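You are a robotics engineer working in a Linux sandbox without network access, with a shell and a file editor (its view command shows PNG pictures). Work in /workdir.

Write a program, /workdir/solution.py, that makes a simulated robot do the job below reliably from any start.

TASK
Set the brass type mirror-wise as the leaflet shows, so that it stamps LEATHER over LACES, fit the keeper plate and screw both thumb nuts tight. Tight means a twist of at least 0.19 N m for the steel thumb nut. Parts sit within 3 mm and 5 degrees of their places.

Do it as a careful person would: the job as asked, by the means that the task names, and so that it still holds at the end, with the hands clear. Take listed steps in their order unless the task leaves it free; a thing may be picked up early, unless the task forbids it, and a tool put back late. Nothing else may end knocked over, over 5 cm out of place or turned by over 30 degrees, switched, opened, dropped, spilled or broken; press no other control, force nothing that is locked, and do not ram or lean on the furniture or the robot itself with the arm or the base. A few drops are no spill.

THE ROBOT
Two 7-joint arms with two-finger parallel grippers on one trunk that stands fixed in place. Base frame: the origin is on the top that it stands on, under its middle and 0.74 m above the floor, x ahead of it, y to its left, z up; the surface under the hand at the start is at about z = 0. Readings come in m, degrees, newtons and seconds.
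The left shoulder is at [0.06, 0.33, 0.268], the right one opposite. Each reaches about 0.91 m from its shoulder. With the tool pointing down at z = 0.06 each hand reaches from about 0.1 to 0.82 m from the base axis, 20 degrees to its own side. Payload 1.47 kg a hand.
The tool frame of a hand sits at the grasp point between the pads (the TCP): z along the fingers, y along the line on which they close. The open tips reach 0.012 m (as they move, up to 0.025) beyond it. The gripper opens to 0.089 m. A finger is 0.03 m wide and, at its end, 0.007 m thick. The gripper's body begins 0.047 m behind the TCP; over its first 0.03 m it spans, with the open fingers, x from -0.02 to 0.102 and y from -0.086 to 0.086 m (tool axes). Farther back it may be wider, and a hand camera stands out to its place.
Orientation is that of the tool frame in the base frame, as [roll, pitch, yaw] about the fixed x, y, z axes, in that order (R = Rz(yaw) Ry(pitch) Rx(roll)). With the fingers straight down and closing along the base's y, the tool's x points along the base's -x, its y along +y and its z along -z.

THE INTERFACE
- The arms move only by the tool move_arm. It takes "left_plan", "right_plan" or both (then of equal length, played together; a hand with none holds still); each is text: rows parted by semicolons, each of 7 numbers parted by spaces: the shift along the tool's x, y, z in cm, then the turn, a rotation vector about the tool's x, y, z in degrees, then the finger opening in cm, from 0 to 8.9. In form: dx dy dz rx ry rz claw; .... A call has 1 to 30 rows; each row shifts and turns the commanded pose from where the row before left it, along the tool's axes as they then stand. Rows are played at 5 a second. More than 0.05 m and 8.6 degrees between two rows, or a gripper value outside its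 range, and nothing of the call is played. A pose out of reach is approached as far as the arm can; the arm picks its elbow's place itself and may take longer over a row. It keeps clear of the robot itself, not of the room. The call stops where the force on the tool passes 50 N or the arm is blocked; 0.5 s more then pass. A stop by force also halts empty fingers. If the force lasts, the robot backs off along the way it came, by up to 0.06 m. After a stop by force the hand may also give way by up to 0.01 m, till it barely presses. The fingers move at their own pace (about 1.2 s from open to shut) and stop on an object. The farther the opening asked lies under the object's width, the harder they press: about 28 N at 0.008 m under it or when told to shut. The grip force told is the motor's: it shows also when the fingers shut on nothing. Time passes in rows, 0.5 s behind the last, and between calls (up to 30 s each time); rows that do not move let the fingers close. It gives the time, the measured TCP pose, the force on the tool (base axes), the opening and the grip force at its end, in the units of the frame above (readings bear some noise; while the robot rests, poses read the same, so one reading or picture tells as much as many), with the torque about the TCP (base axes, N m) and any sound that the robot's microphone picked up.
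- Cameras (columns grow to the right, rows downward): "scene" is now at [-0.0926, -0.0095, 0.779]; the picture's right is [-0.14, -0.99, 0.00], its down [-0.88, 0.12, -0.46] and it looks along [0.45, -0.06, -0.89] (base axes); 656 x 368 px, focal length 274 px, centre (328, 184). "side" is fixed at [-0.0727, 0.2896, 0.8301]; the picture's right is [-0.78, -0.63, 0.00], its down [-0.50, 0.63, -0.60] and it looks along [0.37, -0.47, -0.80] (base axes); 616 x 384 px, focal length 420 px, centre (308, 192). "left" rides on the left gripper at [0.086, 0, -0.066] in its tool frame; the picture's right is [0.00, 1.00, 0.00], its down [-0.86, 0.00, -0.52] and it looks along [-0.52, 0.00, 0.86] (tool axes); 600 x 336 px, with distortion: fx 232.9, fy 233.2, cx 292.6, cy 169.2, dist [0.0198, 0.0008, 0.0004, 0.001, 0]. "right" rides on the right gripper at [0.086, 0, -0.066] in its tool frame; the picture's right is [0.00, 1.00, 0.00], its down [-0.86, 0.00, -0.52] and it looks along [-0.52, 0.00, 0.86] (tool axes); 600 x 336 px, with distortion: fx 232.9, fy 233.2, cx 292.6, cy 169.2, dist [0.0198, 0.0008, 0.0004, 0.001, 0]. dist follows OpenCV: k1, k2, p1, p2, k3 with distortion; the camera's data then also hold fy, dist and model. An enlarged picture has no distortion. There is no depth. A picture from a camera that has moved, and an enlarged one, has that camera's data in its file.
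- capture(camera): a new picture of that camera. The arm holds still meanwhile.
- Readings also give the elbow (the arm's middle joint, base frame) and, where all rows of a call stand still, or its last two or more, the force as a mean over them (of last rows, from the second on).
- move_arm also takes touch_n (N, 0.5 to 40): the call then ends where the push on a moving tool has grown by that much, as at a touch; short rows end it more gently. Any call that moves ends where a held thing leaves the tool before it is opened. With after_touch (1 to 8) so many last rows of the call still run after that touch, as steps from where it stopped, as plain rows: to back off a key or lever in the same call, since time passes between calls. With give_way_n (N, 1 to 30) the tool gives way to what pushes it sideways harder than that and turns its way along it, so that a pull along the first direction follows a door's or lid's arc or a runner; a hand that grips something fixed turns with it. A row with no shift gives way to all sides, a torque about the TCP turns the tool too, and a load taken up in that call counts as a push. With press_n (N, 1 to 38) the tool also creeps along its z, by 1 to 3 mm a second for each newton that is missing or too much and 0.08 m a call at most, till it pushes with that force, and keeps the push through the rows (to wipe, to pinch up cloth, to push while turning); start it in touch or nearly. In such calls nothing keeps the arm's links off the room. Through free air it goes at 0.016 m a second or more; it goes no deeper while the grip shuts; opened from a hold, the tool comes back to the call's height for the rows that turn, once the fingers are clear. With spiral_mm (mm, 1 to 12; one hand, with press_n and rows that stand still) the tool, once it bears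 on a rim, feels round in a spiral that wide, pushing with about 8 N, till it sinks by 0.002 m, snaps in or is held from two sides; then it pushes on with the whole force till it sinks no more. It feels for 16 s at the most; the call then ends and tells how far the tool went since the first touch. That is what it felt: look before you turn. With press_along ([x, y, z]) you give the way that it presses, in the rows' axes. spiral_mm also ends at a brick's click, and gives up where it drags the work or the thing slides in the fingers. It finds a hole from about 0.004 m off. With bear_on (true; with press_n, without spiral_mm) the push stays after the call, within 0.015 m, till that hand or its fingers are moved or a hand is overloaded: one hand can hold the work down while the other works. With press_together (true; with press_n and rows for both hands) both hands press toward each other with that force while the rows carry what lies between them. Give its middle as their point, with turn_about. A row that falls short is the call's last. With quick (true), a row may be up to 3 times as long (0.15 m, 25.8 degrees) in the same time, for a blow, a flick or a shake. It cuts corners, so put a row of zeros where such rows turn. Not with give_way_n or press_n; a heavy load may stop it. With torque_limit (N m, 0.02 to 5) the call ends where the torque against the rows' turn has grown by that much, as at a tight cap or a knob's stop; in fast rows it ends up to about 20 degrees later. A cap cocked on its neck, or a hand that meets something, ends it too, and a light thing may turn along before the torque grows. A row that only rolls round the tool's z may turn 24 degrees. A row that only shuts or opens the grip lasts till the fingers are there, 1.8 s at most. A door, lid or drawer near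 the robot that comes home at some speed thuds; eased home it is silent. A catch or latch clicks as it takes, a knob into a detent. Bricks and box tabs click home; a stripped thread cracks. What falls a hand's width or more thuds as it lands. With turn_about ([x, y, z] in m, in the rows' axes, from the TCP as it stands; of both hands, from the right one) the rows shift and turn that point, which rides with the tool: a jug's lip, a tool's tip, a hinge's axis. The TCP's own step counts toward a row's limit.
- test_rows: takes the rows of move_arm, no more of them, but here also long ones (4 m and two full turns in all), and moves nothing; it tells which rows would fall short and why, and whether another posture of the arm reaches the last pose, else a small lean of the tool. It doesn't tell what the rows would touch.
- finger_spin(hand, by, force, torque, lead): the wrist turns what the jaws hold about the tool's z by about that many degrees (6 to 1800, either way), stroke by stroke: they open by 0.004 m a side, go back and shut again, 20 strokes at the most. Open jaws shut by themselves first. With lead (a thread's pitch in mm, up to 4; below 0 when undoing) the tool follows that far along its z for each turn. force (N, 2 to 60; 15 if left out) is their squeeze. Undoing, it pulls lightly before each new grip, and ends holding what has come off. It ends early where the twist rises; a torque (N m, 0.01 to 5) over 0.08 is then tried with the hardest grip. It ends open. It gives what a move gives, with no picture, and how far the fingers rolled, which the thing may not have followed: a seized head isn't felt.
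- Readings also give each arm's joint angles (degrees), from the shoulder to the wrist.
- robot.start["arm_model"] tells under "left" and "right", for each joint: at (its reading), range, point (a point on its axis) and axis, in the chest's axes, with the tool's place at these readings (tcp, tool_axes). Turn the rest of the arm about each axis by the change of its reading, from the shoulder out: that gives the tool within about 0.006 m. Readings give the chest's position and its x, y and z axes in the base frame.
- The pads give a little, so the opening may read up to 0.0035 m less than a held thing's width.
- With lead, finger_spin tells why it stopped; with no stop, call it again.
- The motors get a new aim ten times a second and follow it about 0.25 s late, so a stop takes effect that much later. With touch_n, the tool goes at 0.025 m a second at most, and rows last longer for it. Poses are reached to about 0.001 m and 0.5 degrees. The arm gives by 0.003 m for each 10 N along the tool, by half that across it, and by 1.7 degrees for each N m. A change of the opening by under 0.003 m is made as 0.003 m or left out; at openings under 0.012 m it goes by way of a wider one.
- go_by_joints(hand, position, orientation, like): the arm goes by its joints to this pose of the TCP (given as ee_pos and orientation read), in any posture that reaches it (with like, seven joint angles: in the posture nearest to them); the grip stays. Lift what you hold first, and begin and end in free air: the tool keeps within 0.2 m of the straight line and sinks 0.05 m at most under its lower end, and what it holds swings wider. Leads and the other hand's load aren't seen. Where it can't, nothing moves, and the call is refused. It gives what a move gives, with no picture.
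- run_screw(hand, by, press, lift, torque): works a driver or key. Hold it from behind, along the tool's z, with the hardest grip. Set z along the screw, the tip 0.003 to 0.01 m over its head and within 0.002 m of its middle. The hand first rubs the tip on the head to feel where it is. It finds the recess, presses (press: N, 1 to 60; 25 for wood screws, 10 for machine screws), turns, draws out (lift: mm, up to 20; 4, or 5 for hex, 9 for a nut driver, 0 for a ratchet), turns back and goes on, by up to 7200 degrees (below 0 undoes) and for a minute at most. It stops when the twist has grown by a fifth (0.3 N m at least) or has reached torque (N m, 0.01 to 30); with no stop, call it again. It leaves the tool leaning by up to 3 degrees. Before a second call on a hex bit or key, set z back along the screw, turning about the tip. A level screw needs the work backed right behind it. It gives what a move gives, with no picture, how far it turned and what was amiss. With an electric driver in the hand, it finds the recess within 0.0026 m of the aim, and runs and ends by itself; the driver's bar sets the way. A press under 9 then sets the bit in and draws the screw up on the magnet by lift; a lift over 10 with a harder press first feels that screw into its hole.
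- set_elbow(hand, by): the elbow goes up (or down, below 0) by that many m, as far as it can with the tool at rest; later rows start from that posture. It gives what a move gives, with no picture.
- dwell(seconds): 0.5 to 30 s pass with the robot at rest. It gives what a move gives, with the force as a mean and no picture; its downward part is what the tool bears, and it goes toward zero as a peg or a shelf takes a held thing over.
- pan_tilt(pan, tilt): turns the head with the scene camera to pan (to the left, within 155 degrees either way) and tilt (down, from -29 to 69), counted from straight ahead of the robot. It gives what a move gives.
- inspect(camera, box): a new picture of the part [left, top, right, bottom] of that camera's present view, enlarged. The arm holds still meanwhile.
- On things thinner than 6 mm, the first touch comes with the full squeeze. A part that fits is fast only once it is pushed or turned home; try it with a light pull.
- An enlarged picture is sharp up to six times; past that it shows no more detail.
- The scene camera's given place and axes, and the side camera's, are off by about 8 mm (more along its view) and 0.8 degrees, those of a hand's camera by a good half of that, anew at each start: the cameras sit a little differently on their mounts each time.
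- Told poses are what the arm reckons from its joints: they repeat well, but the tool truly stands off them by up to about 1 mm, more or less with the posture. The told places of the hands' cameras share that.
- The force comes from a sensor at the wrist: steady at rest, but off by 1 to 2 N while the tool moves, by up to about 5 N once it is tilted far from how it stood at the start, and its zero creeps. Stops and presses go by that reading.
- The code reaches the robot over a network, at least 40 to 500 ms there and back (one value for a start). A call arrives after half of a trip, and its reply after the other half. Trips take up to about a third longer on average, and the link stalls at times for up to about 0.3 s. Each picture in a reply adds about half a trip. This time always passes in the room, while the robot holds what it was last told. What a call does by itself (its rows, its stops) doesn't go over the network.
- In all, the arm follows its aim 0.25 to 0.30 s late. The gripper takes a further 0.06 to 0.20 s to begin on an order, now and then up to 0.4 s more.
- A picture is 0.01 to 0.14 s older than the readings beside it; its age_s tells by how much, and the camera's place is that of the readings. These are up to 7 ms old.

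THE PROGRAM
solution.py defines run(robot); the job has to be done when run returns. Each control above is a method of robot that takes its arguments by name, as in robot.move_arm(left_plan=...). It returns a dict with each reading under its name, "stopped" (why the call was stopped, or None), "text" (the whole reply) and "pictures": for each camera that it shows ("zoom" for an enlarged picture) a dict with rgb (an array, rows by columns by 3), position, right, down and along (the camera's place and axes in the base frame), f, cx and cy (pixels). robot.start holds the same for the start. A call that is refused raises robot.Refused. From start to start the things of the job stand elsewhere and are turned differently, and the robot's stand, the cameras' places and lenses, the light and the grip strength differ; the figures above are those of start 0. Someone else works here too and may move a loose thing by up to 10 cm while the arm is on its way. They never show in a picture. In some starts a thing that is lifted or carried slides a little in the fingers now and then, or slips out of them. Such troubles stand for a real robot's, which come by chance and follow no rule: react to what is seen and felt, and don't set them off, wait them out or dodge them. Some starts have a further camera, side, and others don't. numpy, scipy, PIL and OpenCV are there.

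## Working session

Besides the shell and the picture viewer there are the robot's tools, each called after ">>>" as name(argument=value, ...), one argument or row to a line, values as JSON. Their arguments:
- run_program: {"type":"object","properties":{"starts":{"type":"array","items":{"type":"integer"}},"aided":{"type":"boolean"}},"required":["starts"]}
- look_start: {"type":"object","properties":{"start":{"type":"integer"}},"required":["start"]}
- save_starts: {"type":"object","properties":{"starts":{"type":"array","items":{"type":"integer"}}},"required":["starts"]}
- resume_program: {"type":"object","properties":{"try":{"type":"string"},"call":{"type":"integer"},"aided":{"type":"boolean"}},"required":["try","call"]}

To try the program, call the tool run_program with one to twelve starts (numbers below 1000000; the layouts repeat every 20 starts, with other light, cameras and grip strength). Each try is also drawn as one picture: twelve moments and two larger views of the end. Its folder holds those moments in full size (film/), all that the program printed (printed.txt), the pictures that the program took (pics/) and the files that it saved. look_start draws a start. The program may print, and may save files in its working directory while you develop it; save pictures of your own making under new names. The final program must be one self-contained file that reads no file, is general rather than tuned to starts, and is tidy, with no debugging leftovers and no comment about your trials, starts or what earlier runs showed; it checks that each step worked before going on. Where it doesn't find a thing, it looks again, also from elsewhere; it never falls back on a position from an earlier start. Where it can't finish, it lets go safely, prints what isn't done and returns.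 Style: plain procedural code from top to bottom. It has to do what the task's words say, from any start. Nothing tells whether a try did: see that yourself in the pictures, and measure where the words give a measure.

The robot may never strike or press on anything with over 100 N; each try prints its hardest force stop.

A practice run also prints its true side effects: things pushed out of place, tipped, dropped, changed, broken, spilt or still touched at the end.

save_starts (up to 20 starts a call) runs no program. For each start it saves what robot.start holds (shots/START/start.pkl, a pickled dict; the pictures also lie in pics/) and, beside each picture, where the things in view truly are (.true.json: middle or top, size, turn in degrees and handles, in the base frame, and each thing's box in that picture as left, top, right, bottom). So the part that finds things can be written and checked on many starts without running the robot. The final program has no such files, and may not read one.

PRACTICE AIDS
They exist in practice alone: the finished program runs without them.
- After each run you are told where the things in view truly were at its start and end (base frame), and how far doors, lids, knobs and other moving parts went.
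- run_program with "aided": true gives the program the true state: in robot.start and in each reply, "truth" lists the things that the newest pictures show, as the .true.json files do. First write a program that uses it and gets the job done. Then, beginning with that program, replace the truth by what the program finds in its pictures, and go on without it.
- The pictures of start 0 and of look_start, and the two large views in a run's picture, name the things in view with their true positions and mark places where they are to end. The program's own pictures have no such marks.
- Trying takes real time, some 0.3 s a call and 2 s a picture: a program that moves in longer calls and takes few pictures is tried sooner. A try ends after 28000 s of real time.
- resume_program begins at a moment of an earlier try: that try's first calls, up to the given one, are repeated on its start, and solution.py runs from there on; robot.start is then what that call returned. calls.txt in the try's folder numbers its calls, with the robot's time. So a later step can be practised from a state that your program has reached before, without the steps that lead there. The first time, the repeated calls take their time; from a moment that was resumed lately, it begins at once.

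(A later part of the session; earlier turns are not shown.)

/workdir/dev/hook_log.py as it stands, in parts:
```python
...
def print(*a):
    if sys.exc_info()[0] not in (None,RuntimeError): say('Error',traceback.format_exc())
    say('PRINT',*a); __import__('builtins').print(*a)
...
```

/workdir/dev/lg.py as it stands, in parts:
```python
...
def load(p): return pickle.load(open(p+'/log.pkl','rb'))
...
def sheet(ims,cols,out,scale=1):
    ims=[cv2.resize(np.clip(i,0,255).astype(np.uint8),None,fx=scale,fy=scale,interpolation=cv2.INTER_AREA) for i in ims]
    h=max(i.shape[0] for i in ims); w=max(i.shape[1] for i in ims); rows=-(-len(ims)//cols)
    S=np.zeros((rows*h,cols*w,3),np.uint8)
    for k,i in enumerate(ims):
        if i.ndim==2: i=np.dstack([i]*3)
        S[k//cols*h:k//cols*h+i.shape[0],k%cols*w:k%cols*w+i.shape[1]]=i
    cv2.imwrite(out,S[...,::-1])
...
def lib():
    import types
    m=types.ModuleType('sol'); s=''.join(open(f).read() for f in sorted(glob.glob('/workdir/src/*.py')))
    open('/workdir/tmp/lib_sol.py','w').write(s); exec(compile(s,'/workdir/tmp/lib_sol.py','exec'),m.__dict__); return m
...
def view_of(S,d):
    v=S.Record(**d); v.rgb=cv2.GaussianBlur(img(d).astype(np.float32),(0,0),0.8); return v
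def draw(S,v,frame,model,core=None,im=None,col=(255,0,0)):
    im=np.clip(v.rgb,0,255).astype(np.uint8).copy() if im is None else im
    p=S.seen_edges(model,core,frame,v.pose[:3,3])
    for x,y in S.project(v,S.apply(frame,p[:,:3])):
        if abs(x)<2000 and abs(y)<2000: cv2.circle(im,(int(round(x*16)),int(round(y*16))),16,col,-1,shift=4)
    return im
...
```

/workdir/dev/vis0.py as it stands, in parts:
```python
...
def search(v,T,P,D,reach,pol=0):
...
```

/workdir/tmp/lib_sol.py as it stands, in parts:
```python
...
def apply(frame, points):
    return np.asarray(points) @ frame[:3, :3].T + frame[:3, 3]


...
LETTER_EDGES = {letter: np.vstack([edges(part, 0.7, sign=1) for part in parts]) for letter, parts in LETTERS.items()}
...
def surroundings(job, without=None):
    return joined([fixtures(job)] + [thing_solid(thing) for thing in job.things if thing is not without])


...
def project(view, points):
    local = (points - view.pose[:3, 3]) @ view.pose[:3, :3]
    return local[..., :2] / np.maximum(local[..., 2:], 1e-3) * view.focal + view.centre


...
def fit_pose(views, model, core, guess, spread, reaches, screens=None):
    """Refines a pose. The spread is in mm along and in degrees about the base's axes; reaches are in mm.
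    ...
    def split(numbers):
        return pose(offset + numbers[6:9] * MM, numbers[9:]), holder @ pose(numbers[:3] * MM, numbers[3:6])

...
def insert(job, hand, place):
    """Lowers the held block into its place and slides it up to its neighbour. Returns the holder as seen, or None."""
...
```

```bash
cd /workdir; cat > tmp/v327.py <<'E'
import sys; sys.path.insert(0,'dev')
from lg import *
S=lib()
import __main__; __main__.Record=S.Record
L,J=load('runs/042_start327')
ims=[]
np.set_printoptions(precision=1,suppress=True)
print([(t,c) for t,c,_,_ in L if 2280<c<2430])
for tag,c,vs,extra in L:
    if tag=='sight_holder' and c==2346:
        v=view_of(S,vs[0]); hand,target,j=extra
        ims.append(draw(S,v,j.arms[hand].holder,S.HOLDER_OUTLINE)); ims.append(v.rgb); ims.append(v.rgb*0)
    if tag=='look' and c in (2362,2400,2329):
        ims+=[view_of(S,v).rgb for v in vs]
sheet(ims,3,'tmp/o.png',0.9)
E
python3 tmp/v327.py; cat src/7_things.py
```

```text
[('look', 2282), ('pick', 2287), ('look', 2297), ('look', 2307), ('look', 2329), ('pick', 2333), ('inhand', 2345), ('sight_holder', 2346), ('inhand', 2348), ('look', 2362), ('look', 2370), ('look', 2379), ('look', 2400), ('look', 2423), ('look', 2426)]
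# ---------------------------------------------------------------- telling the things apart

BLOCK_RESTS = ((turn(), 12.2 * MM, 180), (turn(x=180), 12.2 * MM, 180),  # attitude, height, yaws that differ
               (turn(y=90), 8 * MM, 360), (turn(x=100.6), 10.5 * MM, 360))
BLOCK_LEANS = [(attitude, -corners(placed(attitude, BLOCK_SOLID))[..., 2].min(), 360) for angle in range(15, 180, 15)
               for attitude in (turn(x=angle), turn(y=angle), turn(x=90) @ turn(z=angle))]
RESTS = {"block": [((rest @ turn(z=half))[2, :3], height) for rest, height, _ in BLOCK_RESTS for half in (0, 180)],
         "nut": [(np.array([0, 0, 1]), 5 * MM)],
         "plate": [(np.array([0, 0, 1]), 2 * MM)]}  # the way that points up, and the height


def yellowness(colours):
    return np.log((np.minimum(1.15 * colours[..., 0], colours[..., 1]) + 8) / (colours[..., 2] + 8))


def brass_share(view, colours):
    """From 0 to 1: how much each colour looks like brass, which may also be burnt out to white."""
    plain = np.clip(np.percentile(yellowness(view.rgb[::8, ::8]), 55), -0.25, 0.25)
    return np.clip((yellowness(colours) - plain - 0.18) / 0.25, 0, 1)


def brass_tint(view, colours):
    glare = np.clip((colours[..., :2].min(axis=-1) - 225) / 20, 0, 1)
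    return np.maximum(2 * brass_share(view, colours) - 1, 1.5 * glare - 1)


def paint(stamp, pixels, value):
    cv2.fillConvexPoly(stamp, cv2.convexHull(np.round(pixels * 16).astype(np.int32)), value, shift=4)


def block_stamp(frame, eye, to_pixels, shape):
    """Where a block at this pose shows brass; its dark face counts a little against."""
    stamp = np.zeros(shape, np.float32)
    for points in corners(BLOCK_CORE):
        paint(stamp, to_pixels(apply(frame, points)), 1)
    if apply(inverse(frame), eye)[2] > BLOCK_HALF[2]:
        paint(stamp, to_pixels(apply(frame, np.array(BLOCK_PANEL) * MM)), -0.1)
    return stamp


def levels_near(job, spot, reach=0.025):
    """The heights of the level faces that a thing near this spot may rest on."""
    bearers = [thing for thing in job.things if thing.done or thing.kind == "plate"]
    frames, halves = joined([fixtures(job)] + [placed(thing.pose, HULLS[thing.kind]) for thing in bearers])
    local = np.einsum("oi,oij->oj", spot - frames[:, :3, 3], frames[:, :3, :3])
    beyond = (np.abs(local) - halves)[:, :2].max(axis=1)
    tops = frames[:, 2, 3] + halves[:, 2]
    floor = tops[beyond < -reach].max(initial=0)
    wide = halves[:, :2].min(axis=1) > 4.2 * MM
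    return sorted({round(top, 3) for top in tops[(beyond < reach) & wide & (tops > floor - MM)]})


def distinct(matches, count):
    """The best matches, without those that lie close to a better one."""
    kept = []
    for _, frame in matches:
        steps = [inverse(known) @ frame for known in kept]
        if all(np.linalg.norm(step[:3, 3]) > 4 * MM or step[2, 2] < 0.97 or abs(step[0, 0]) < 0.93 for step in steps):
            kept.append(frame)
            if len(kept) == count:
                break
    return kept


def shows_face(view, frame):
    """Tells whether a view shows the whole face of a block at this pose."""
    rim, eye = apply(frame, np.array(rectangle(-6, 6, -7, 7, 12.2)) * MM), view.pose[:3, 3]
    return (unit(apply(inverse(frame), eye))[2] > 0.4 and in_picture(view, project(view, rim)).all()
            and not hidden(rim, eye, view.screens, MM).any())


def read_letter(views, frame):
    """The letter on a block's face, the block's pose turned to suit it, and how alike they are."""
    cell, size, slack = 0.2 * MM, 76, 5
    steps = (np.arange(size + 2 * slack) - (size + 2 * slack - 1) / 2) * cell
    face = apply(frame, np.stack([*np.meshgrid(steps, steps), np.full((len(steps),) * 2, BLOCK_HALF[2])], axis=-1))
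    images = [np.sqrt(from_above(view, face)[0].mean(axis=2)) for view in views if shows_face(view, frame)]
    best = (None, frame, 0.0)
    for letter, parts in LETTERS.items() if images else ():
        shape = np.zeros((size, size), np.uint8)
        cv2.fillPoly(shape, [np.round((part[:, :2] * MM / cell + (size - 1) / 2) * 16).astype(np.int32)
                             for part in parts], 255, cv2.LINE_AA, shift=4)
        shape = cv2.GaussianBlur(shape.astype(np.float32), (0, 0), 0.8)[3:-3, 6:-6]
        for quarters in range(4):
            likeness = np.mean([cv2.matchTemplate(np.rot90(image, quarters).copy(), shape, cv2.TM_CCOEFF_NORMED).max()
                                for image in images])
            if likeness > best[2]:
                best = (letter, frame @ turn(z=90 * quarters), likeness)
    return best


def model_of(kind, letter=None):
    if kind == "block":
        return np.vstack([BLOCK_EDGES, edges(BLOCK_PANEL, 1.5)] + ([LETTER_EDGES[letter]] if letter else []))
    return NUT_EDGES if kind == "nut" else PLATE_EDGES


def brass_cover(views, frame):
    """How well a block at this pose covers the brass in the views."""
    grid = ground_grid(frame[:3, 3], (0.03, 0.03), 0.5 * MM, frame[2, 3])
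    scores = []
    for view in views:
        eye = view.pose[:3, 3]
        stamp = block_stamp(frame, eye, lambda p: (on_ground(p, eye, frame[2, 3]) - grid[0, 0, :2]) / (0.5 * MM),
                            grid.shape[:2])
        scores.append((stamp * brass_tint(view, from_above(view, grid)[0])).sum() * (0.5 * MM) ** 2 / BRASS_AREA)
    return np.mean(scores)


def brass_near(job, view, spot, reach):
    """The area of brass that a view shows around a spot, apart from the known things."""
    grid = ground_grid(spot, (reach + 0.012,) * 2, MM, spot[2])
    colours, shown = from_above(view, grid)
    known = joined([placed(job.bench, RESTS_SOLID)] + [thing_solid(t) for t in job.things if t.kind == "block"])
    beyond = view.pose[:3, 3] + 1.5 * (grid.reshape(-1, 3) - view.pose[:3, 3])
    free = ~hidden(beyond, view.pose[:3, 3], known, -MM).reshape(shown.shape)
    return (np.maximum(brass_tint(view, colours), 0) * shown * free).sum() * MM ** 2


def places_taken(job, spot):
    return [thing.pose[:3, 3] for thing in job.things
            if thing.kind != "plate" and np.linalg.norm(thing.pose[:3, 3] - spot) < 0.08]


def unclaimed(job, kind, matches):
    """The matches, the best first, without those that lie within a known thing or a fixture."""
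    gaps = clearance([frame for _, frame in matches], CORES[kind], surroundings(job))
    return sorted((item for item, gap in zip(matches, gaps) if gap > -3.5 * MM), key=RATING, reverse=True)


def at_rest(job, kind, frame):
    """The pose freed of small errors in tilt and height, if it is close to one in which the thing lies level."""
    for up, height in RESTS[kind]:
        world_up = frame[:3, :3] @ up
        for floor in levels_near(job, frame[:3, 3]):
            if slant(world_up) < 4 and abs(frame[2, 3] - floor - height) < 1.8 * MM:
                axis = unit(np.cross(world_up, [0, 0, 1]))
                return moved_to(pose(rotvec=axis * slant(world_up)) @ frame, (*frame[:2, 3], floor + height))
    return frame


def find_block(job, views, spot, reach, rests):
    """The block that the views show near a spot, lying in one of the given ways, or None."""
    model, screens, taken = model_of("block"), surroundings(job), places_taken(job, spot)
    tint = (brass_tint, lambda *where: block_stamp(*where) * MM ** 2 / BRASS_AREA / 2)
    matches = []
    for floor in levels_near(job, spot):
        for attitude, height, span in rests:
            guesses = [pose((*spot[:2], floor + height), (0, 0, yaw)) @ attitude for yaw in range(0, span, 10)]
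            matches += best_matches(views, model, BLOCK_CORE, guesses, (reach, reach), MM, tint, taken)
    best, least = None, 0.8
    spread = (2, 2, 1, 2, 2, 5) if rests is BLOCK_RESTS else (2, 2, 2, 6, 6, 6)
    for guess in distinct(unclaimed(job, "block", matches), 7 if rests is BLOCK_RESTS else 14):
        frame, support = fit_pose(views, model, BLOCK_CORE, guess, spread, (2, 1.5, 1, 0.8), screens)
        letter, turned, likeness = read_letter(views, frame)
        if likeness > 0.75:
            frame, support = fit_pose(views, model_of("block", letter), BLOCK_CORE, turned, (1, 1, 1, 2, 2, 3),
                                      (1.5, 1, 0.8), screens)
            letter, frame, likeness = read_letter(views, frame)
        score = support + brass_cover(views, frame) / 2
        if score > least and support > 0.5:
            best, least = Record(kind="block", pose=at_rest(job, "block", frame), done=False, score=score,
                                 letter=letter if likeness > 0.8 else None), score
    return best


def find_nut(job, views, spot, reach):
    """The nut that the views show near a spot, lying flat, leaning or on its rim, or None."""
    matches, taken = [], places_taken(job, spot)
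    for floor in levels_near(job, spot):
        for tilts in ((0,), (18, 36), (54, 72, 90)):
            guesses = [pose((*spot[:2], floor + abs(turn(y=tilt)[2, :3]) @ (12.2, 0, 5) * MM), (0, 0, yaw))
                       @ turn(y=tilt) for tilt in tilts for yaw in range(0, 360 if tilt else 1, 15)]
            matches += best_matches(views, NUT_EDGES, NUT_CORE, guesses, (reach, reach), MM, None, taken)
    fits = [fit_pose(views, NUT_EDGES, NUT_CORE, guess, (2, 2, 2, 6, 6, 6), (2, 2, 1.5, 1, 0.8), surroundings(job))
            for _, guess in unclaimed(job, "nut", matches)[:6]]
    frame, support = max(fits, key=SUPPORT, default=(None, 0))
    if support < 0.7:
        return None
    axis = frame[:3, 2] * np.sign(frame[2, 2])
    frame = pose(frame[:3, 3], (0, 0, heading(axis))) @ turn(y=slant(axis))
    return Record(kind="nut", pose=at_rest(job, "nut", frame), done=False, score=support, letter=None)


def blue_tint(_, colours):
    blueness = np.log((colours[..., 2] + 8) / (colours[..., 0] + 8))
    return np.clip((blueness - np.median(blueness) - 0.3) / 0.15, -1, 1)


def plate_stamp(frame, _, to_pixels, shape):
    stamp = np.zeros(shape, np.float32)
    for x0, x1, y, value in ((-30, 30, 102, 1), (7, 27, 57, 0), (-27, -7, 41, 0)):
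        paint(stamp, to_pixels(apply(frame, np.array(rectangle(x0, x1, -y, y, 2)) * MM)), value)
    return stamp / stamp.sum() / 2


def find_plate(job, views, spot, reach):
    """The keeper plate that the views show near a spot, lying level or leaning, or None."""
    screens = joined([thing_solid(thing) for thing in job.things])
    fits = []
    for height, rolls in ((0.022, (0,)), (0.04, (0,)), (0.033, (-38, -25, -12, 12, 25, 38)), (0.048, (-12, 0, 12))):
        guesses = [pose((*spot[:2], height), (0, 0, yaw)) @ turn(y=roll) for yaw in range(0, 360, 3) for roll in rolls]
        matches = best_matches(views, PLATE_EDGES, None, guesses, (reach, reach), 2 * MM, (blue_tint, plate_stamp))
        for frame in (guess @ turn(z=yaw) for _, guess in matches[:2] for yaw in (0, 180)):
            for reaches in ((6, 4, 3), (4, 3, 2, 1.5)):
                frame, support = fit_pose(views, PLATE_EDGES, None, frame, (5, 5, 8, 6, 6, 2), reaches, screens)
            fits.append((frame, support))
        frame = max(fits, key=SUPPORT)[0]  # the edges of its two faces are easily mixed up
        guesses = [frame @ pose((x * MM, 0, z * MM), (0, roll, 0))
                   for x, z in ((0, -2), (-2, -2), (2, -2), (-2, 0), (2, 0), (0, 2)) for roll in (-3, 0, 3)]
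        fits += [fit_pose(views, PLATE_EDGES, None, guess, (3, 3, 3, 3, 3, 2), (2, 2, 1.5), screens)
                 for guess in guesses]
        frame, support = max(fits, key=SUPPORT)
        if support > 0.85:
            break
    if support < 0.6:
        return None
    return Record(kind="plate", pose=at_rest(job, "plate", frame), done=False, score=support, letter=None)


def find_spots(job, view):
    """Places in a wide view that stand out and that no known thing explains, as (weight, place)."""
    cell = 1.5 * MM
    grid = apply(job.bench, ground_grid((0, 0), (0.28, 0.48), cell, -12 * MM))
    colours, shown = from_above(view, grid)
    eye = view.pose[:3, 3]
    known = np.zeros(shown.shape, np.uint8)
    solids = [placed(job.holder, HOLDER_SOLID), placed(job.bench, RESTS_SOLID), placed(job.leaflet, LEAFLET_SOLID),
              view.screens]
    solids += [placed(t.pose, PLATE_HULL) if t.kind == "plate" else thing_solid(t) for t in job.things]
    for points in corners(joined(solids)):
        if points[:, 2].max() < eye[2] - 0.02:
            flat = on_ground(apply(inverse(job.bench), points), apply(inverse(job.bench), eye), -12 * MM)
            paint(known, (flat - apply(inverse(job.bench), grid[0, 0])[:2]) / cell, 1)
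    free = cv2.dilate(known | ~shown, np.ones((5, 5), np.uint8)) == 0
    field = edge_field(colours) * free[..., None]
    brass = cv2.erode(brass_share(view, colours), np.ones((3, 3), np.uint8)) * free

    def around(image, radius):
        return cv2.GaussianBlur(image.astype(np.float32), (0, 0), radius / cell)

    knobbly = around(np.linalg.norm(field, axis=2), 8 * MM) - np.linalg.norm(around(field, 8 * MM), axis=2)
    weight = (knobbly + 0.3 * around(brass, 7 * MM)) * np.clip(2 - 8 * around(brass, 35 * MM), 0, 1)
    peaks = (weight >= cv2.dilate(weight, np.ones((15, 15), np.uint8))) & (weight > 0.03)
    return sorted(zip(weight[peaks], grid[peaks]), key=RATING, reverse=True)
```

View /workdir/tmp/o.png

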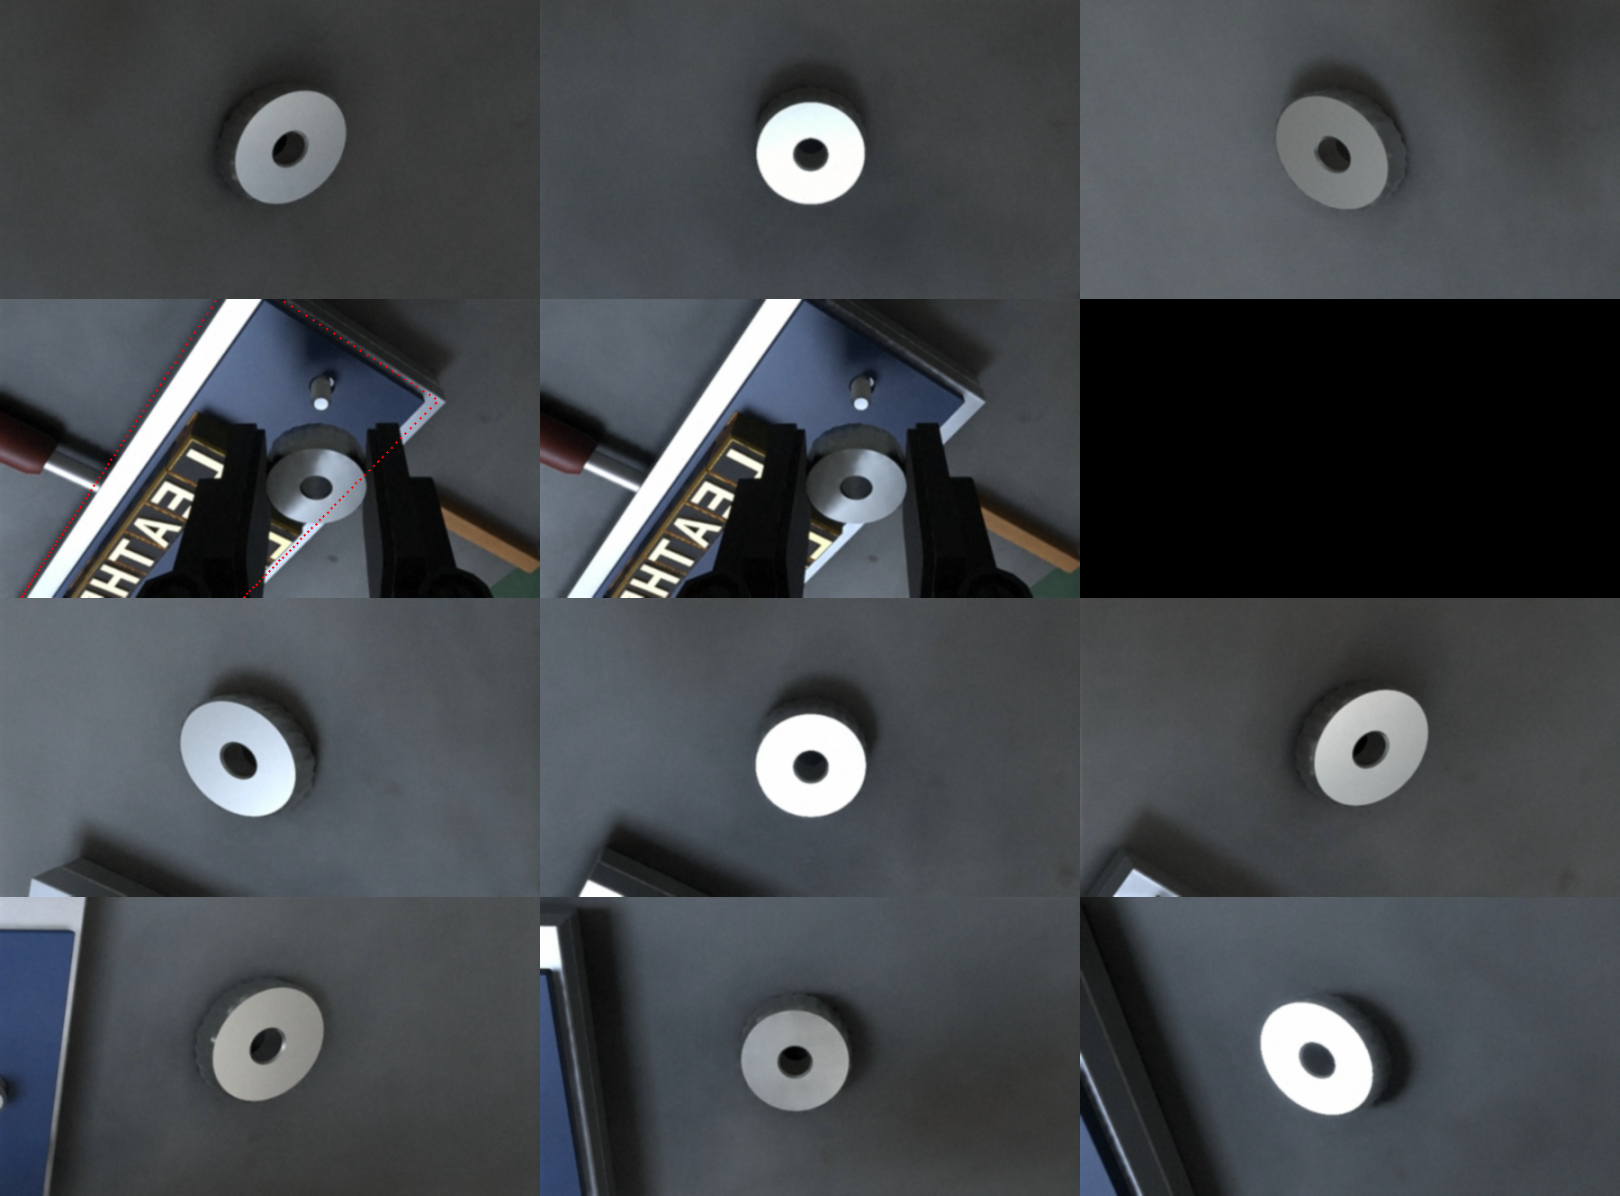

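```bash
cd /workdir; sed -n 1,124p src/3_shapes.py | grep -n -i "nut\|def edges\|def circle" -A3 | head -70; sed -n '1,10p;32,170p' src/8_stock.py
```

```text
3:def edges(corners, step, closed=True, sign=0):
4-    """Points along a line of corners given in mm, as rows of (point, direction, sign).
5-
6-    The sign is 1 where the left of the line, seen from above, is the brighter side, else 0.
--
115:NUT_SOLID = joined([placed(turn(z=a), boxes((-12.3, 12.3, -3.3, 3.3, -5, 5))) for a in range(0, 180, 30)])
116:NUT_CORE = joined([placed(turn(z=a), boxes((-11.3, 11.3, -3, 3, -4.7, 4.7))) for a in range(0, 180, 30)])
117:NUT_EDGES = np.vstack([ring(11.7, 4.75, 48), ring(11.7, -4.75, 48), ring(3.45, 4.65, 24), ring(3.45, -4.65, 24)])
118-
119:SOLIDS = {"block": BLOCK_SOLID, "nut": NUT_SOLID, "plate": PLATE_SOLID}
120:HULLS = {"block": boxes((-8, 8, -9, 9, -12.2, 12.2)), "nut": boxes((-12, 12, -12, 12, -5, 5)), "plate": PLATE_SOLID}
121:CORES = {"block": BLOCK_CORE, "nut": NUT_CORE, "plate": None}
122:COUNTS = {"block": 12, "nut": 2}
123-
124-
# ---------------------------------------------------------------- keeping track of the things

def hand_cost(job, hand, tool, strain):
    """How unwelcome it is to bring this hand to a pose; more so where something went wrong near it before."""
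    arm = job.arms[hand]
    setbacks = sum(2 if np.trace(past[:3, :3].T @ tool[:3, :3]) > 2.8 else 0.4
                   for past in arm.setbacks if np.hypot(*(past - tool)[:2, 3]) < 0.04)
    return (0.5 * (arm.parked and not job.arms[other(hand)].parked) + apart(arm.aim, tool)[1] / 360
            + 32 * max(0, strain - 0.75) ** 2 + setbacks)



def lacking(job):
    return [kind for kind, count in COUNTS.items()
            for _ in range(count - sum(thing.kind == kind for thing in job.things))]


def identify(job, views, spot, reach):
    """The block or nut that the views show near a spot, or None."""
    found = find_block(job, views, spot, reach, BLOCK_RESTS)
    if found is None or found.score < (1 if found.letter else 1.13):
        rivals = [found, find_nut(job, views, spot, reach)]
        if rivals[1] is None and max(brass_near(job, view, spot, reach) for view in views) > BRASS_AREA / 2:
            rivals.append(find_block(job, views, spot, reach, BLOCK_LEANS))
        found = max(filter(None, rivals), key=lambda thing: thing.score, default=None)
    return found


def examine(job, spot, reach=0.02, expected=None):
    """Looks closely at a spot, and enters and returns the block or nut that lies there, if one is lacking.

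    A nut is taken to lie the same way round as the expected pose.
    """
    views = look_at(job, spot, CLOSE_LOOKS, 0.08 + 2 * reach)
    thing = identify(job, views, spot, reach) if views else None
    if thing is None or thing.kind not in lacking(job):
        return None
    if reach > 0.02 and np.hypot(*(thing.pose[:3, 3] - spot)[:2]) > 0.018:  # it lies at the edge of the views
        return examine(job, thing.pose[:3, 3])
    if thing.kind == "nut" and expected is not None and thing.pose[:3, 2] @ expected[:3, 2] < -0.5:
        thing.pose = thing.pose @ turn(y=180)
    job.things.append(thing)
    return thing


def forget(job, thing):
    job.things = [known for known in job.things if known is not thing]


def look_again(job, thing):
    """Replaces what is known of a thing by what is seen at its place now."""
    forget(job, thing)
    if thing.kind == "plate":
        examine_plate(job, thing.pose[:3, 3])
    else:
        examine(job, thing.pose[:3, 3], expected=thing.pose)


def examine_plate(job, spot):
    views = look_at(job, spot, WIDE_LOOKS, 0.42)
    plate = find_plate(job, views, spot, 0.12) if views else None
    if plate is not None:
        job.things.append(plate)
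    return plate


def overviews(job, by_hand):
    """Wide views of the whole bench, one after another: from the head, or from the hands."""
    if by_hand:
        for x, y in ((-0.1, -0.3), (0.1, -0.3), (0.12, 0), (-0.13, 0), (0.1, 0.3), (-0.1, 0.3)):
            yield from look_at(job, apply(job.bench, (x, y, -0.02)), WIDE_LOOKS[:1], 0.5)
    else:
        for hand in HANDS:
            park(job, hand)
        yield from [scene_view(job, apply(job.bench, (0.02, y, -0.02)), 0.72) for y in (-0.2, 0.2)]


def plate_of(job):
    """The keeper plate; it is searched for if its place is not known."""
    for thing in job.things:
        if thing.kind == "plate":
            return thing
    lost_at, job.lost_at = job.lost_at, None
    if lost_at is not None and examine_plate(job, np.array([*lost_at[:2], HOLDER_TOP])):
        return plate_of(job)
    middle = apply(job.bench, (-0.05, 0, 0))
    for by_hand in (False, True):
        for view in overviews(job, by_hand):
            glimpse = find_plate(job, [view], middle, 0.25)
            plate = glimpse and examine_plate(job, glimpse.pose[:3, 3])
            if plate:
                return plate
    raise RuntimeError("the keeper plate is not to be found")


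def striking_spots(job, by_hand, least):
    """Places that stand out in wide views by a least weight, as (place, reach)."""
    visited = []
    for view in overviews(job, by_hand):
        spots = [spot for weight, spot in find_spots(job, view) if weight > least]
        count = len(lacking(job))
        for spot in sorted(spots[:count], key=lambda place: place[1]) + spots[count:]:
            known = [thing.pose[:3, 3] for thing in job.things] + visited
            if all(np.hypot(*(spot - place)[:2]) > 0.016 for place in known):
                visited.append(spot)
                yield spot, 0.03 if by_hand else 0.02


def spots_on_work(job):
    """Places on the holder and on the plate, where wide views don't tell what lies there."""
    for frame in (job.holder, plate_of(job).pose):
        yield from ((apply(frame, (0, y, 0.005)), 0.04) for y in (-0.075, 0, 0.075))


def resurvey(job):
    """Looks again where the holder and the loose plate are, as what falls may knock them aside."""
    track_holder(job)
    if not plate_of(job).done:
        look_again(job, plate_of(job))
    plate_of(job)


def likely_spots(job):
    """Places to look for what is lacking, as (place, reach), from the likely to the far-fetched."""
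    lost_at, job.lost_at = job.lost_at, None
    if lost_at is not None:
        resurvey(job)
        yield np.array([*lost_at[:2], 0.025]), 0.035
    for _ in range(2):
        yield from striking_spots(job, False, 0.33)
    if lost_at is not None:
        yield from spots_on_work(job)
    yield from striking_spots(job, True, 0.33)
    resurvey(job)
    yield from spots_on_work(job)
    for by_hand, least in ((False, 0.14), (True, 0.2)):
        yield from striking_spots(job, by_hand, least)


def take_stock(job, *kinds):
    """Searches, ever more thoroughly, until all things of these kinds are known."""
    spots = likely_spots(job)
    while set(kinds) & set(lacking(job)):
        spot = next(spots, None)
        if spot is None:
            return
        examine(job, *spot)
```

```bash
cd /workdir; grep "sits" runs/042_start335/log.txt | awk '$1>1100 && $1<1210' | cut -c1-120 | sed 's/  */ /g'; grep "sits False" runs/042_start335/log.txt | awk '$1>1800'| cut -c1-120 | sed 's/  */ /g' | head -30
```

```text
1121.1 c717 sits True E E like 0.96 sup 1.00 [-0.9 0.3 -0. ] [-0.2 -0.2 0.2]
1166.6 c745 sits True S S like 0.97 sup 1.00 [-1.4 -0.5 0.1] [ 0.1 0.1 -0.1]
1186.5 c761 sits False L None like 0.00 sup 1.00 [-0.9 -0. 0. ] [-0. -0.1 -0.3]
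1186.5 c761 sits True E E like 0.98 sup 0.88 [-0.6 -0.2 -0.4] [-0. -0.2 0.2]
1186.5 c761 sits True A A like 0.98 sup 0.70 [-1. 0.1 -0.2] [0.2 0.1 0.1]
1186.5 c761 sits True T T like 0.98 sup 0.60 [-1. -0.1 -0.2] [-0.5 0. 0.1]
1186.5 c761 sits False H H like 0.97 sup 0.56 [-0.9 -0.2 0. ] [-0.2 0.1 -0. ]
1186.5 c761 sits True E E like 0.97 sup 0.92 [-1.2 -0. -0.3] [-0.3 0.3 0.5]
1186.5 c761 sits True R R like 0.95 sup 0.86 [-1.6 -0.1 -0.3] [-0.2 0.2 0.4]
1186.5 c761 sits True L L like 0.98 sup 0.75 [-1. -0.6 0.2] [-0. -0.2 0.1]
1186.5 c761 sits True A A like 0.98 sup 0.82 [-1. -0.4 -0.1] [0.1 0.1 0.1]
1186.5 c761 sits True C C like 0.97 sup 0.86 [-0.9 -0.3 -0.1] [ 0. -0.1 -0.6]
1186.5 c761 sits True E E like 0.97 sup 0.90 [-1. 0.1 -0.2] [-0.1 0.1 -0. ]
1186.5 c761 sits True S S like 0.95 sup 0.86 [-1.9 -0. -0.2] [ 0.3 -0.2 0.3]
1198.0 c770 sits False L L like 0.99 sup 0.58 [-1.2 -0.3 -0.1] [ 0.1 0.2 -0.1]
1198.0 c770 sits False H H like 0.97 sup 0.47 [-0.5 -0.4 0.1] [-0.1 0.1 0. ]
1208.6 c779 sits False L None like 0.00 sup 0.00 [-0. 0. 0.] [-0. 0. -0.]
1208.6 c779 sits False H H like 0.98 sup 0.57 [-1.1 -0.3 0. ] [ 0.1 -0.1 -0.1]
1922.5 c1205 sits False L None like 0.00 sup 1.00 [-0.8 -0.2 0. ] [-0. -0.1 -0.2]
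1922.5 c1205 sits False T T like 0.98 sup 0.57 [-1. 0. 0.1] [-0.1 0.1 -0. ]
1922.5 c1205 sits False H H like 0.97 sup 0.56 [-0.9 0.3 0.1] [-0.1 0. -0. ]
1933.0 c1214 sits False L L like 0.98 sup 0.55 [-1. -0.7 -0.2] [ 0.2 0.1 -0.2]
1933.0 c1214 sits False T T like 0.98 sup 0.50 [-0.3 -0.3 0.3] [-0.1 0.2 -0.1]
1933.0 c1214 sits False H H like 0.97 sup 0.56 [-0.4 -0.7 -0. ] [0. 0.2 0.1]
1943.2 c1223 sits False L None like 0.00 sup 0.00 [0. 0. 0.] [0. 0. 0.]
1943.2 c1223 sits False H H like 0.98 sup 0.59 [-0.8 0.2 0.1] [-0.1 0.1 0. ]
2400.1 c1476 sits False L None like 0.00 sup 1.00 [-0.8 -0.3 0. ] [-0. -0.1 -0.2]
2690.6 c1671 sits False L None like 0.00 sup 1.00 [-0.8 -0.2 0. ] [-0. -0.1 -0.2]
2690.6 c1671 sits False T T like 0.98 sup 0.60 [-0.9 -0.8 -0. ] [-0.1 0.1 0.1]
2690.6 c1671 sits False H H like 0.98 sup 0.57 [-0.9 -0.6 0. ] [-0. 0.2 0.2]
2701.3 c1680 sits False T T like 0.98 sup 0.52 [-0.4 -0.4 0.1] [-0.1 0.1 -0.1]
2701.3 c1680 sits False H H like 0.97 sup 0.55 [-0.4 -0.2 0.2] [-0.1 0.2 0.2]
2713.1 c1689 sits False T T like 0.99 sup 0.53 [-0.8 -0. -0.1] [-0.1 -0.1 0.1]
2713.1 c1689 sits False H H like 0.98 sup 0.57 [-1. -0.5 0. ] [ 0. -0.1 0.2]
3123.6 c1938 sits False L None like 0.00 sup 1.00 [-0.9 -0.3 0. ] [ 0. -0.1 -0.3]
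3123.6 c1938 sits False T T like 0.98 sup 0.50 [-0.6 -0.7 0.1] [-0.2 -0.1 0.1]
3123.6 c1938 sits False H H like 0.98 sup 0.45 [-0.6 -0.6 0.1] [-0.1 -0. 0. ]
3135.3 c1947 sits False L L like 0.99 sup 0.53 [-0.5 0.3 -0. ] [ 0. -0.1 -0. ]
3135.3 c1947 sits False T T like 0.98 sup 0.57 [-1.7 -0.4 -0.5] [-0.3 -0. 0.2]
3135.3 c1947 sits False H H like 0.97 sup 0.44 [-0.6 0.3 0.2] [-0.1 -0. 0.1]
3145.8 c1956 sits False L None like 0.00 sup 0.00 [0. 0. 0.] [-0. -0. -0.]
3145.8 c1956 sits False T T like 0.98 sup 0.59 [-1. 0.2 0.1] [-0.2 -0.1 -0.1]
3145.8 c1956 sits False H H like 0.98 sup 0.58 [-1. 0.3 0. ] [-0.1 -0. 0. ]
3866.0 c2379 sits False L L like 0.97 sup 0.55 [-0. 0.6 -0.1] [-0.2 -0.2 0.4]
3866.0 c2379 sits False A A like 0.98 sup 0.49 [ 0.1 0.6 -0. ] [-0.1 -0.3 0. ]
3866.0 c2379 sits False T T like 0.99 sup 0.47 [ 0.1 0.6 -0. ] [-0.1 0. 0.2]
3866.0 c2379 sits False H H like 0.98 sup 0.52 [-1. 0.5 0.2] [-0. -0. 0.3]
3866.0 c2379 sits False R None like 0.00 sup 1.00 [-0.8 0.7 0. ] [ 0. -0. 0.1]
```

```bash
cd /workdir; cat > tmp/stat_sits.py <<'E'
import glob,re,numpy as np
rows=[]
for r in sorted(glob.glob('runs/02[0-9]_*')+glob.glob('runs/03[0-9]_*')+glob.glob('runs/04*')):
    try: L=open(r+'/log.txt').read().split('\n')
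    except: continue
    for l in L:
        m=re.search(r'c(\d+) +sits (\w+) (\w) (\w+) like ([\d.]+) sup ([\d.]+) \[(.*?)\] \[(.*?)\]',l)
        if m and m.group(4)!='None':
            p=np.array(m.group(7).split(),float); a=np.array(m.group(8).split(),float)
            rows.append((r[5:],m.group(1),m.group(2)=='True',m.group(3)==m.group(4),float(m.group(5)),float(m.group(6)),np.linalg.norm(p),np.linalg.norm(a),m.group(3)+m.group(4)))
print(len(rows))
same=[r for r in rows if r[3]]
H=np.histogram2d([r[4] for r in same],[r[5] for r in same],bins=([0,.5,.6,.7,.8,.85,.9,.95,1.01],[0,.3,.4,.5,.6,.7,.8,.9,1.01]))[0].astype(int); print(H)
for r in rows:
    if not r[0].startswith('042_start335') and (not r[2] or r[4]<0.88): print(r[0],r[1],r[2],r[8],r[4],r[5],'%.1f %.1f'%r[6:8])
E
python3 tmp/stat_sits.py | head -70
```

```text
4134
[[   0    1    1    0    0    0    0    0]
 [   0    0    1    0    0    0    0    0]
 [   2    0    2    3    0    1    0    0]
 [   0    0    0    0    0    0    0    2]
 [   0    1    0    0    0    0    0    2]
 [   0    0    2    0    2    0    0    8]
 [   0    1    3    2    2    2    6   38]
 [   5    4   61   91  143  300  375 3053]]
023_start23 1121 False LT 0.52 0.47 1.6 179.8
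023_start23 1137 False LT 0.72 0.49 0.7 179.5
023_start23 1146 False LT 0.71 0.5 0.6 179.6
024_start35 116 False LT 0.86 0.48 1.2 179.9
025_start213 321 False AL 0.65 0.1 1.3 179.8
025_start213 338 False AL 0.41 0.15 2.5 179.7
025_start213 347 False AL 0.41 0.16 2.4 179.6
025_start213 356 False AL 0.48 0.11 1.4 179.7
025_start217 353 False AA 0.62 0.23 0.7 0.2
025_start217 369 False AL 0.44 0.19 0.1 179.6
025_start217 378 False AL 0.45 0.21 0.1 179.8
025_start217 387 False AL 0.49 0.2 0.5 179.2
025_start218 316 True EE 0.87 1.0 0.6 0.2
025_start219 344 True AA 0.81 1.0 1.1 0.3
025_start219 464 True RR 0.78 1.0 1.0 0.2
026_start227 442 True LL 0.84 1.0 0.4 0.4
027_start248 488 False RR 0.94 0.58 2.7 0.8
027_start248 506 False RR 0.95 0.6 2.6 0.8
027_start255 1051 True EE 0.86 1.0 1.0 0.1
032_start266 780 False TT 0.99 0.43 2.1 0.3
032_start266 789 False TT 0.99 0.38 1.9 0.2
032_start266 798 False TL 0.84 0.44 0.3 179.8
032_start269 326 True EE 0.79 1.0 0.8 0.5
032_start269 945 False HH 0.98 0.58 0.5 0.5
032_start269 1927 False AA 0.6 0.49 0.1 0.2
032_start269 1927 False TE 0.36 0.16 3.5 91.5
032_start269 1927 False HT 0.48 0.37 0.4 89.8
032_start269 1936 False AA 0.63 0.59 0.2 0.4
032_start269 1936 False TL 0.46 0.19 1.2 179.4
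032_start269 1936 False HH 0.9 0.34 0.5 0.2
032_start269 1945 False AA 0.65 0.72 0.8 0.2
032_start269 1945 False TL 0.58 0.1 2.6 178.6
032_start269 1945 False HH 0.62 0.52 0.9 0.2
032_start269 2146 False AA 0.96 1.0 2.9 0.5
032_start269 2163 False AA 0.98 0.75 2.7 0.4
032_start269 2172 False AA 0.98 0.87 3.0 0.2
032_start269 2181 False AA 0.65 0.17 0.5 0.6
032_start274 941 False LH 0.4 0.41 0.4 0.3
032_start274 941 False EE 0.63 0.45 0.6 0.2
032_start274 950 False LL 0.42 0.42 0.5 0.1
032_start274 950 False EE 0.59 0.42 1.4 0.4
032_start274 959 False LL 0.34 0.35 1.0 0.4
032_start274 959 False EE 0.66 0.51 0.9 0.6
033_start296 592 False LT 0.84 0.45 1.3 179.1
039_start306 619 False EE 0.85 0.6 1.7 0.3
039_start306 638 True EE 0.85 0.62 2.0 0.3
039_start306 875 False AA 0.98 1.0 3.2 0.3
039_start306 891 False AA 0.98 0.19 1.4 0.5
039_start306 900 False AL 0.42 0.26 0.1 179.0
039_start306 910 False AL 0.38 0.22 0.2 90.4
041_start331 874 True AA 0.86 0.98 0.6 0.2
042_start326 805 True CC 0.87 1.0 0.8 0.2
042_start326 898 True EE 0.85 1.0 1.0 0.3
042_start327 1007 False AA 0.98 0.22 0.7 0.1
042_start327 1522 False TT 0.98 0.52 1.6 0.3
042_start327 1814 False HH 0.98 0.51 0.4 180.0
042_start327 2044 False HH 0.98 0.57 0.3 179.9
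042_start327 2077 False LL 0.95 0.37 0.1 0.2
042_start327 2077 False AA 0.94 0.4 0.5 0.5
042_start327 2077 False TT 0.94 0.45 0.9 0.2
042_start327 2077 False HH 0.96 0.49 0.6 179.9
```

```bash
cd /workdir; cat > tmp/v335.py <<'E'
import sys; sys.path.insert(0,'dev')
from lg import *
S=lib()
import __main__; __main__.Record=S.Record
L,J=load('runs/042_start335')
ims=[]
np.set_printoptions(precision=1,suppress=True)
for tag,c,vs,extra in L:
    if tag=='look' and c in (1938,):
        views=[view_of(S,v) for v in vs]; spot,j=extra
        holder,s=S.fit_pose(views,S.HOLDER_OUTLINE,None,j.arms[views[0].hand].holder,(1,1,0.01,0.01,0.01,0.3),(2,1.2,0.8),S.surroundings(j))
        print(s,views[0].hand)
        pl=j.places[4]
        f,s=S.fit_pose(views,S.LETTER_EDGES['H'],None,holder@pl.local,(1.5,1.5,0.3,1,1,2),(2,1.2,0.8,0.5)); print(s)
        for v in views:
            f1,s1=S.fit_pose([v],S.LETTER_EDGES['H'],None,f,(1.5,1.5,0.3,1,1,2),(2,1.2,0.8,0.5)); print(s1,(f1-f)[:3,3]*1000)
            p=S.project(v,S.apply(f,(0,0,0.012))).astype(int)
            im=cv2.resize(v.rgb[p[1]-50:p[1]+50,p[0]-70:p[0]+70],None,fx=4,fy=4,interpolation=cv2.INTER_CUBIC).clip(0,255).astype(np.uint8).copy()
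            for x,y in S.project(v,S.apply(f1,S.LETTER_EDGES['H'][:,:3])): cv2.circle(im,(int((x-p[0]+70+.5)*4),int((y-p[1]+50+.5)*4)),1,(255,0,0),-1)
            ims.append(im)
sheet(ims,3,'tmp/o.png',0.9)
E
python3 tmp/v335.py
```

```text
1.0 right
0.5544871794871795
0.6826923076923077 [-0.2  0.5  0. ]
0.6634615384615384 [0.3 0.  0. ]
0.6346153846153846 [ 1.4 -0.6 -0. ]
```

View /workdir/tmp/o.png

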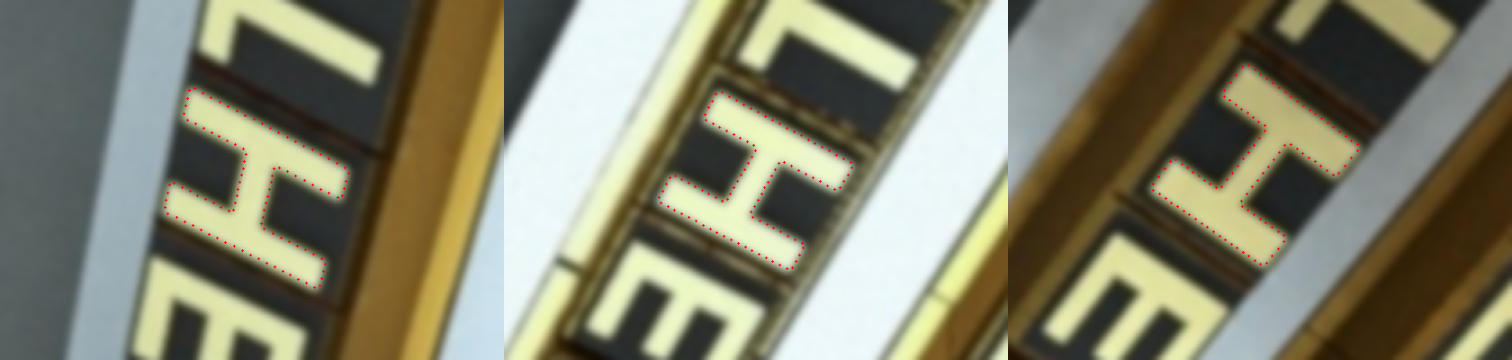

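```bash
cd /workdir; grep -n "LETTERS\b" -A22 src/3_shapes.py | sed -n 1,60p; grep "review_type [TF]\|work_on\|sits False . [A-Z] " runs/042_start327/log.txt | cut -c1-110 | sed 's/  */ /g' | awk '/work_on/{printf "%s%s ",$(NF-2),substr($NF,1,3); next}{print ""; printf "%s",$0}' | head -60
```

```text
99:LETTERS = {letter: [np.array([(*map(int, point.split(",")), 122) for point in part.split()]) / 10
100-                    for part in text.split("|")] for letter, text in LETTER_OUTLINES.items()}
101:LETTER_EDGES = {letter: np.vstack([edges(part, 0.7, sign=1) for part in parts]) for letter, parts in LETTERS.items()}
102-
103-PLATE_SOLID = boxes((-30, -26.8, -102, 102, -2, 2), (-7.2, 7.2, -102, 102, -2, 2), (26.8, 30, -102, 102, -2, 2),
104-                    (7.2, 26.8, 57.3, 102, -2, 2), (7.2, 26.8, -102, -57.3, -2, 2),
105-                    (-26.8, -7.2, 41.3, 102, -2, 2), (-26.8, -7.2, -102, -41.3, -2, 2))
106-PLATE_HULL = boxes((-30, 30, -102, 102, -2, 2))
107-PLATE_SEAT = pose((0, 0, PLATE_HALF[2]))  # in the holder's frame
108-PLATE_REST = pose((-0.1, 0, -6 * MM))  # in the bench's frame
109-PLATE_EDGES = np.vstack([edges(rectangle(-30, 30, -102, 102, 2), 2.5),
110-                         edges(rectangle(7.2, 26.8, -57.3, 57.3, 2), 2.5),
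111-                         edges(rectangle(-26.8, -7.2, -41.3, 41.3, 2), 2.5),
112-                         ring(3.6, 2, 16) + [0, STUD_Y, 0, 0, 0, 0, 0],
113-                         ring(3.6, 2, 16) - [0, STUD_Y, 0, 0, 0, 0, 0]])
114-
115-NUT_SOLID = joined([placed(turn(z=a), boxes((-12.3, 12.3, -3.3, 3.3, -5, 5))) for a in range(0, 180, 30)])
116-NUT_CORE = joined([placed(turn(z=a), boxes((-11.3, 11.3, -3, 3, -4.7, 4.7))) for a in range(0, 180, 30)])
117-NUT_EDGES = np.vstack([ring(11.7, 4.75, 48), ring(11.7, -4.75, 48), ring(3.45, 4.65, 24), ring(3.45, -4.65, 24)])
118-
119-SOLIDS = {"block": BLOCK_SOLID, "nut": NUT_SOLID, "plate": PLATE_SOLID}
120-HULLS = {"block": boxes((-8, 8, -9, 9, -12.2, 12.2)), "nut": boxes((-12, 12, -12, 12, -5, 5)), "plate": PLATE_SOLID}
121-CORES = {"block": BLOCK_CORE, "nut": NUT_CORE, "plate": None}
122-COUNTS = {"block": 12, "nut": 2}
123-
1LEA 
1362.7 c885 = review_type True1LEA 
1422.1 c931 = review_type True2LEA 
1487.3 c978 = review_type True3LEA 
1530.9 c1007 sits False A A like 0.98 sup 0.22 [0.6 0.3 0. ] [0. 0.1 0. ]
1550.3 c1024 = review_type True4LEA 
1693.2 c1106 = review_type True4LEA 4LEA 4LEA 4LEA 4LEA 4LEA 5LEA 5LEA 5LEA 5LEA 6LEA 
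2345.7 c1522 sits False T T like 0.98 sup 0.52 [-1.6 0.1 0.3] [ 0.3 -0.1 0. ]
2355.2 c1531 = review_type True7LEA 
2421.6 c1585 = review_type True1LAC 1LAC 2LAC 3LAC 4LAC 
2797.3 c1814 sits False H H like 0.98 sup 0.51 [-0.3 0.3 0.1] [ 0.4 0.1 -180. ]
2816.6 c1832 = review_type True4LAC 4LAC 4LAC 4LAC 5LAC 
3159.5 c2044 sits False H H like 0.98 sup 0.57 [0.2 0.1 0.2] [ -0.4 -0.2 179.9]
3180.0 c2062 = review_type True
3199.1 c2077 sits False L L like 0.95 sup 0.37 [0.1 0.1 0. ] [ 0.1 -0.2 -0.1]
3199.1 c2077 sits False A A like 0.94 sup 0.40 [-0.1 0.5 0.1] [ 0.2 -0.4 -0.1]
3199.1 c2077 sits False T T like 0.94 sup 0.45 [-0.8 0.3 0.2] [0.2 0.1 0.1]
3199.1 c2077 sits False H H like 0.96 sup 0.49 [0.2 0.6 0. ] [ -0.4 -0.5 179.9]
3199.1 c2077 sits False E E like 0.99 sup 0.59 [-0.9 -0.3 0.4] [ 0.1 0. -0. ]
3199.1 c2077 sits False A A like 0.93 sup 0.40 [-0.1 0.5 -0. ] [ 0. -0.5 -0.2]
3199.1 c2077 sits False C C like 0.87 sup 0.41 [-0.5 0.3 -0. ] [ 0. -0.3 -0. ]
3199.1 c2077 sits False E E like 0.85 sup 0.40 [ 0. 0.1 -0. ] [0.3 0.1 0.3]
3199.1 c2077 sits False S S like 0.82 sup 0.38 [-1.8 0. -0. ] [ 0.3 -0.2 0. ]
3208.7 c2086 sits False T T like 0.95 sup 0.43 [-0.8 0.5 -0. ] [ 0.2 0.1 -0.1]
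3208.7 c2086 sits False A A like 0.95 sup 0.48 [-0.3 0.3 -0.2] [0. 0.3 0.3]
3219.6 c2095 sits False R R like 0.98 sup 0.55 [-1.8 -0.3 -0. ] [ 0.1 0.2 -0. ]
3219.6 c2095= review_type False7LEA 
3337.2 c2167 sits False T T like 0.95 sup 0.49 [-0.3 0.6 0. ] [0.2 0. 0.1]
3337.2 c2167 sits False H H like 0.97 sup 0.50 [-0.3 0.7 0. ] [ 0.4 0.4 -179.9]
3337.2 c2167 sits False E E like 0.99 sup 0.59 [-1. -0.2 0.4] [ 0.2 -0. 0.1]
3337.2 c2167 sits False E E like 0.98 sup 0.56 [-1.1 -0.4 0.4] [ 0.1 -0.2 0.2]
3357.0 c2185 = review_type True
3395.5 c2219= review_type True
3463.8 c2264 sits False H H like 0.98 sup 0.58 [ 0.4 -0. 0.1] [ 0.3 0.2 -179.9]
3483.3 c2282= review_type True
```

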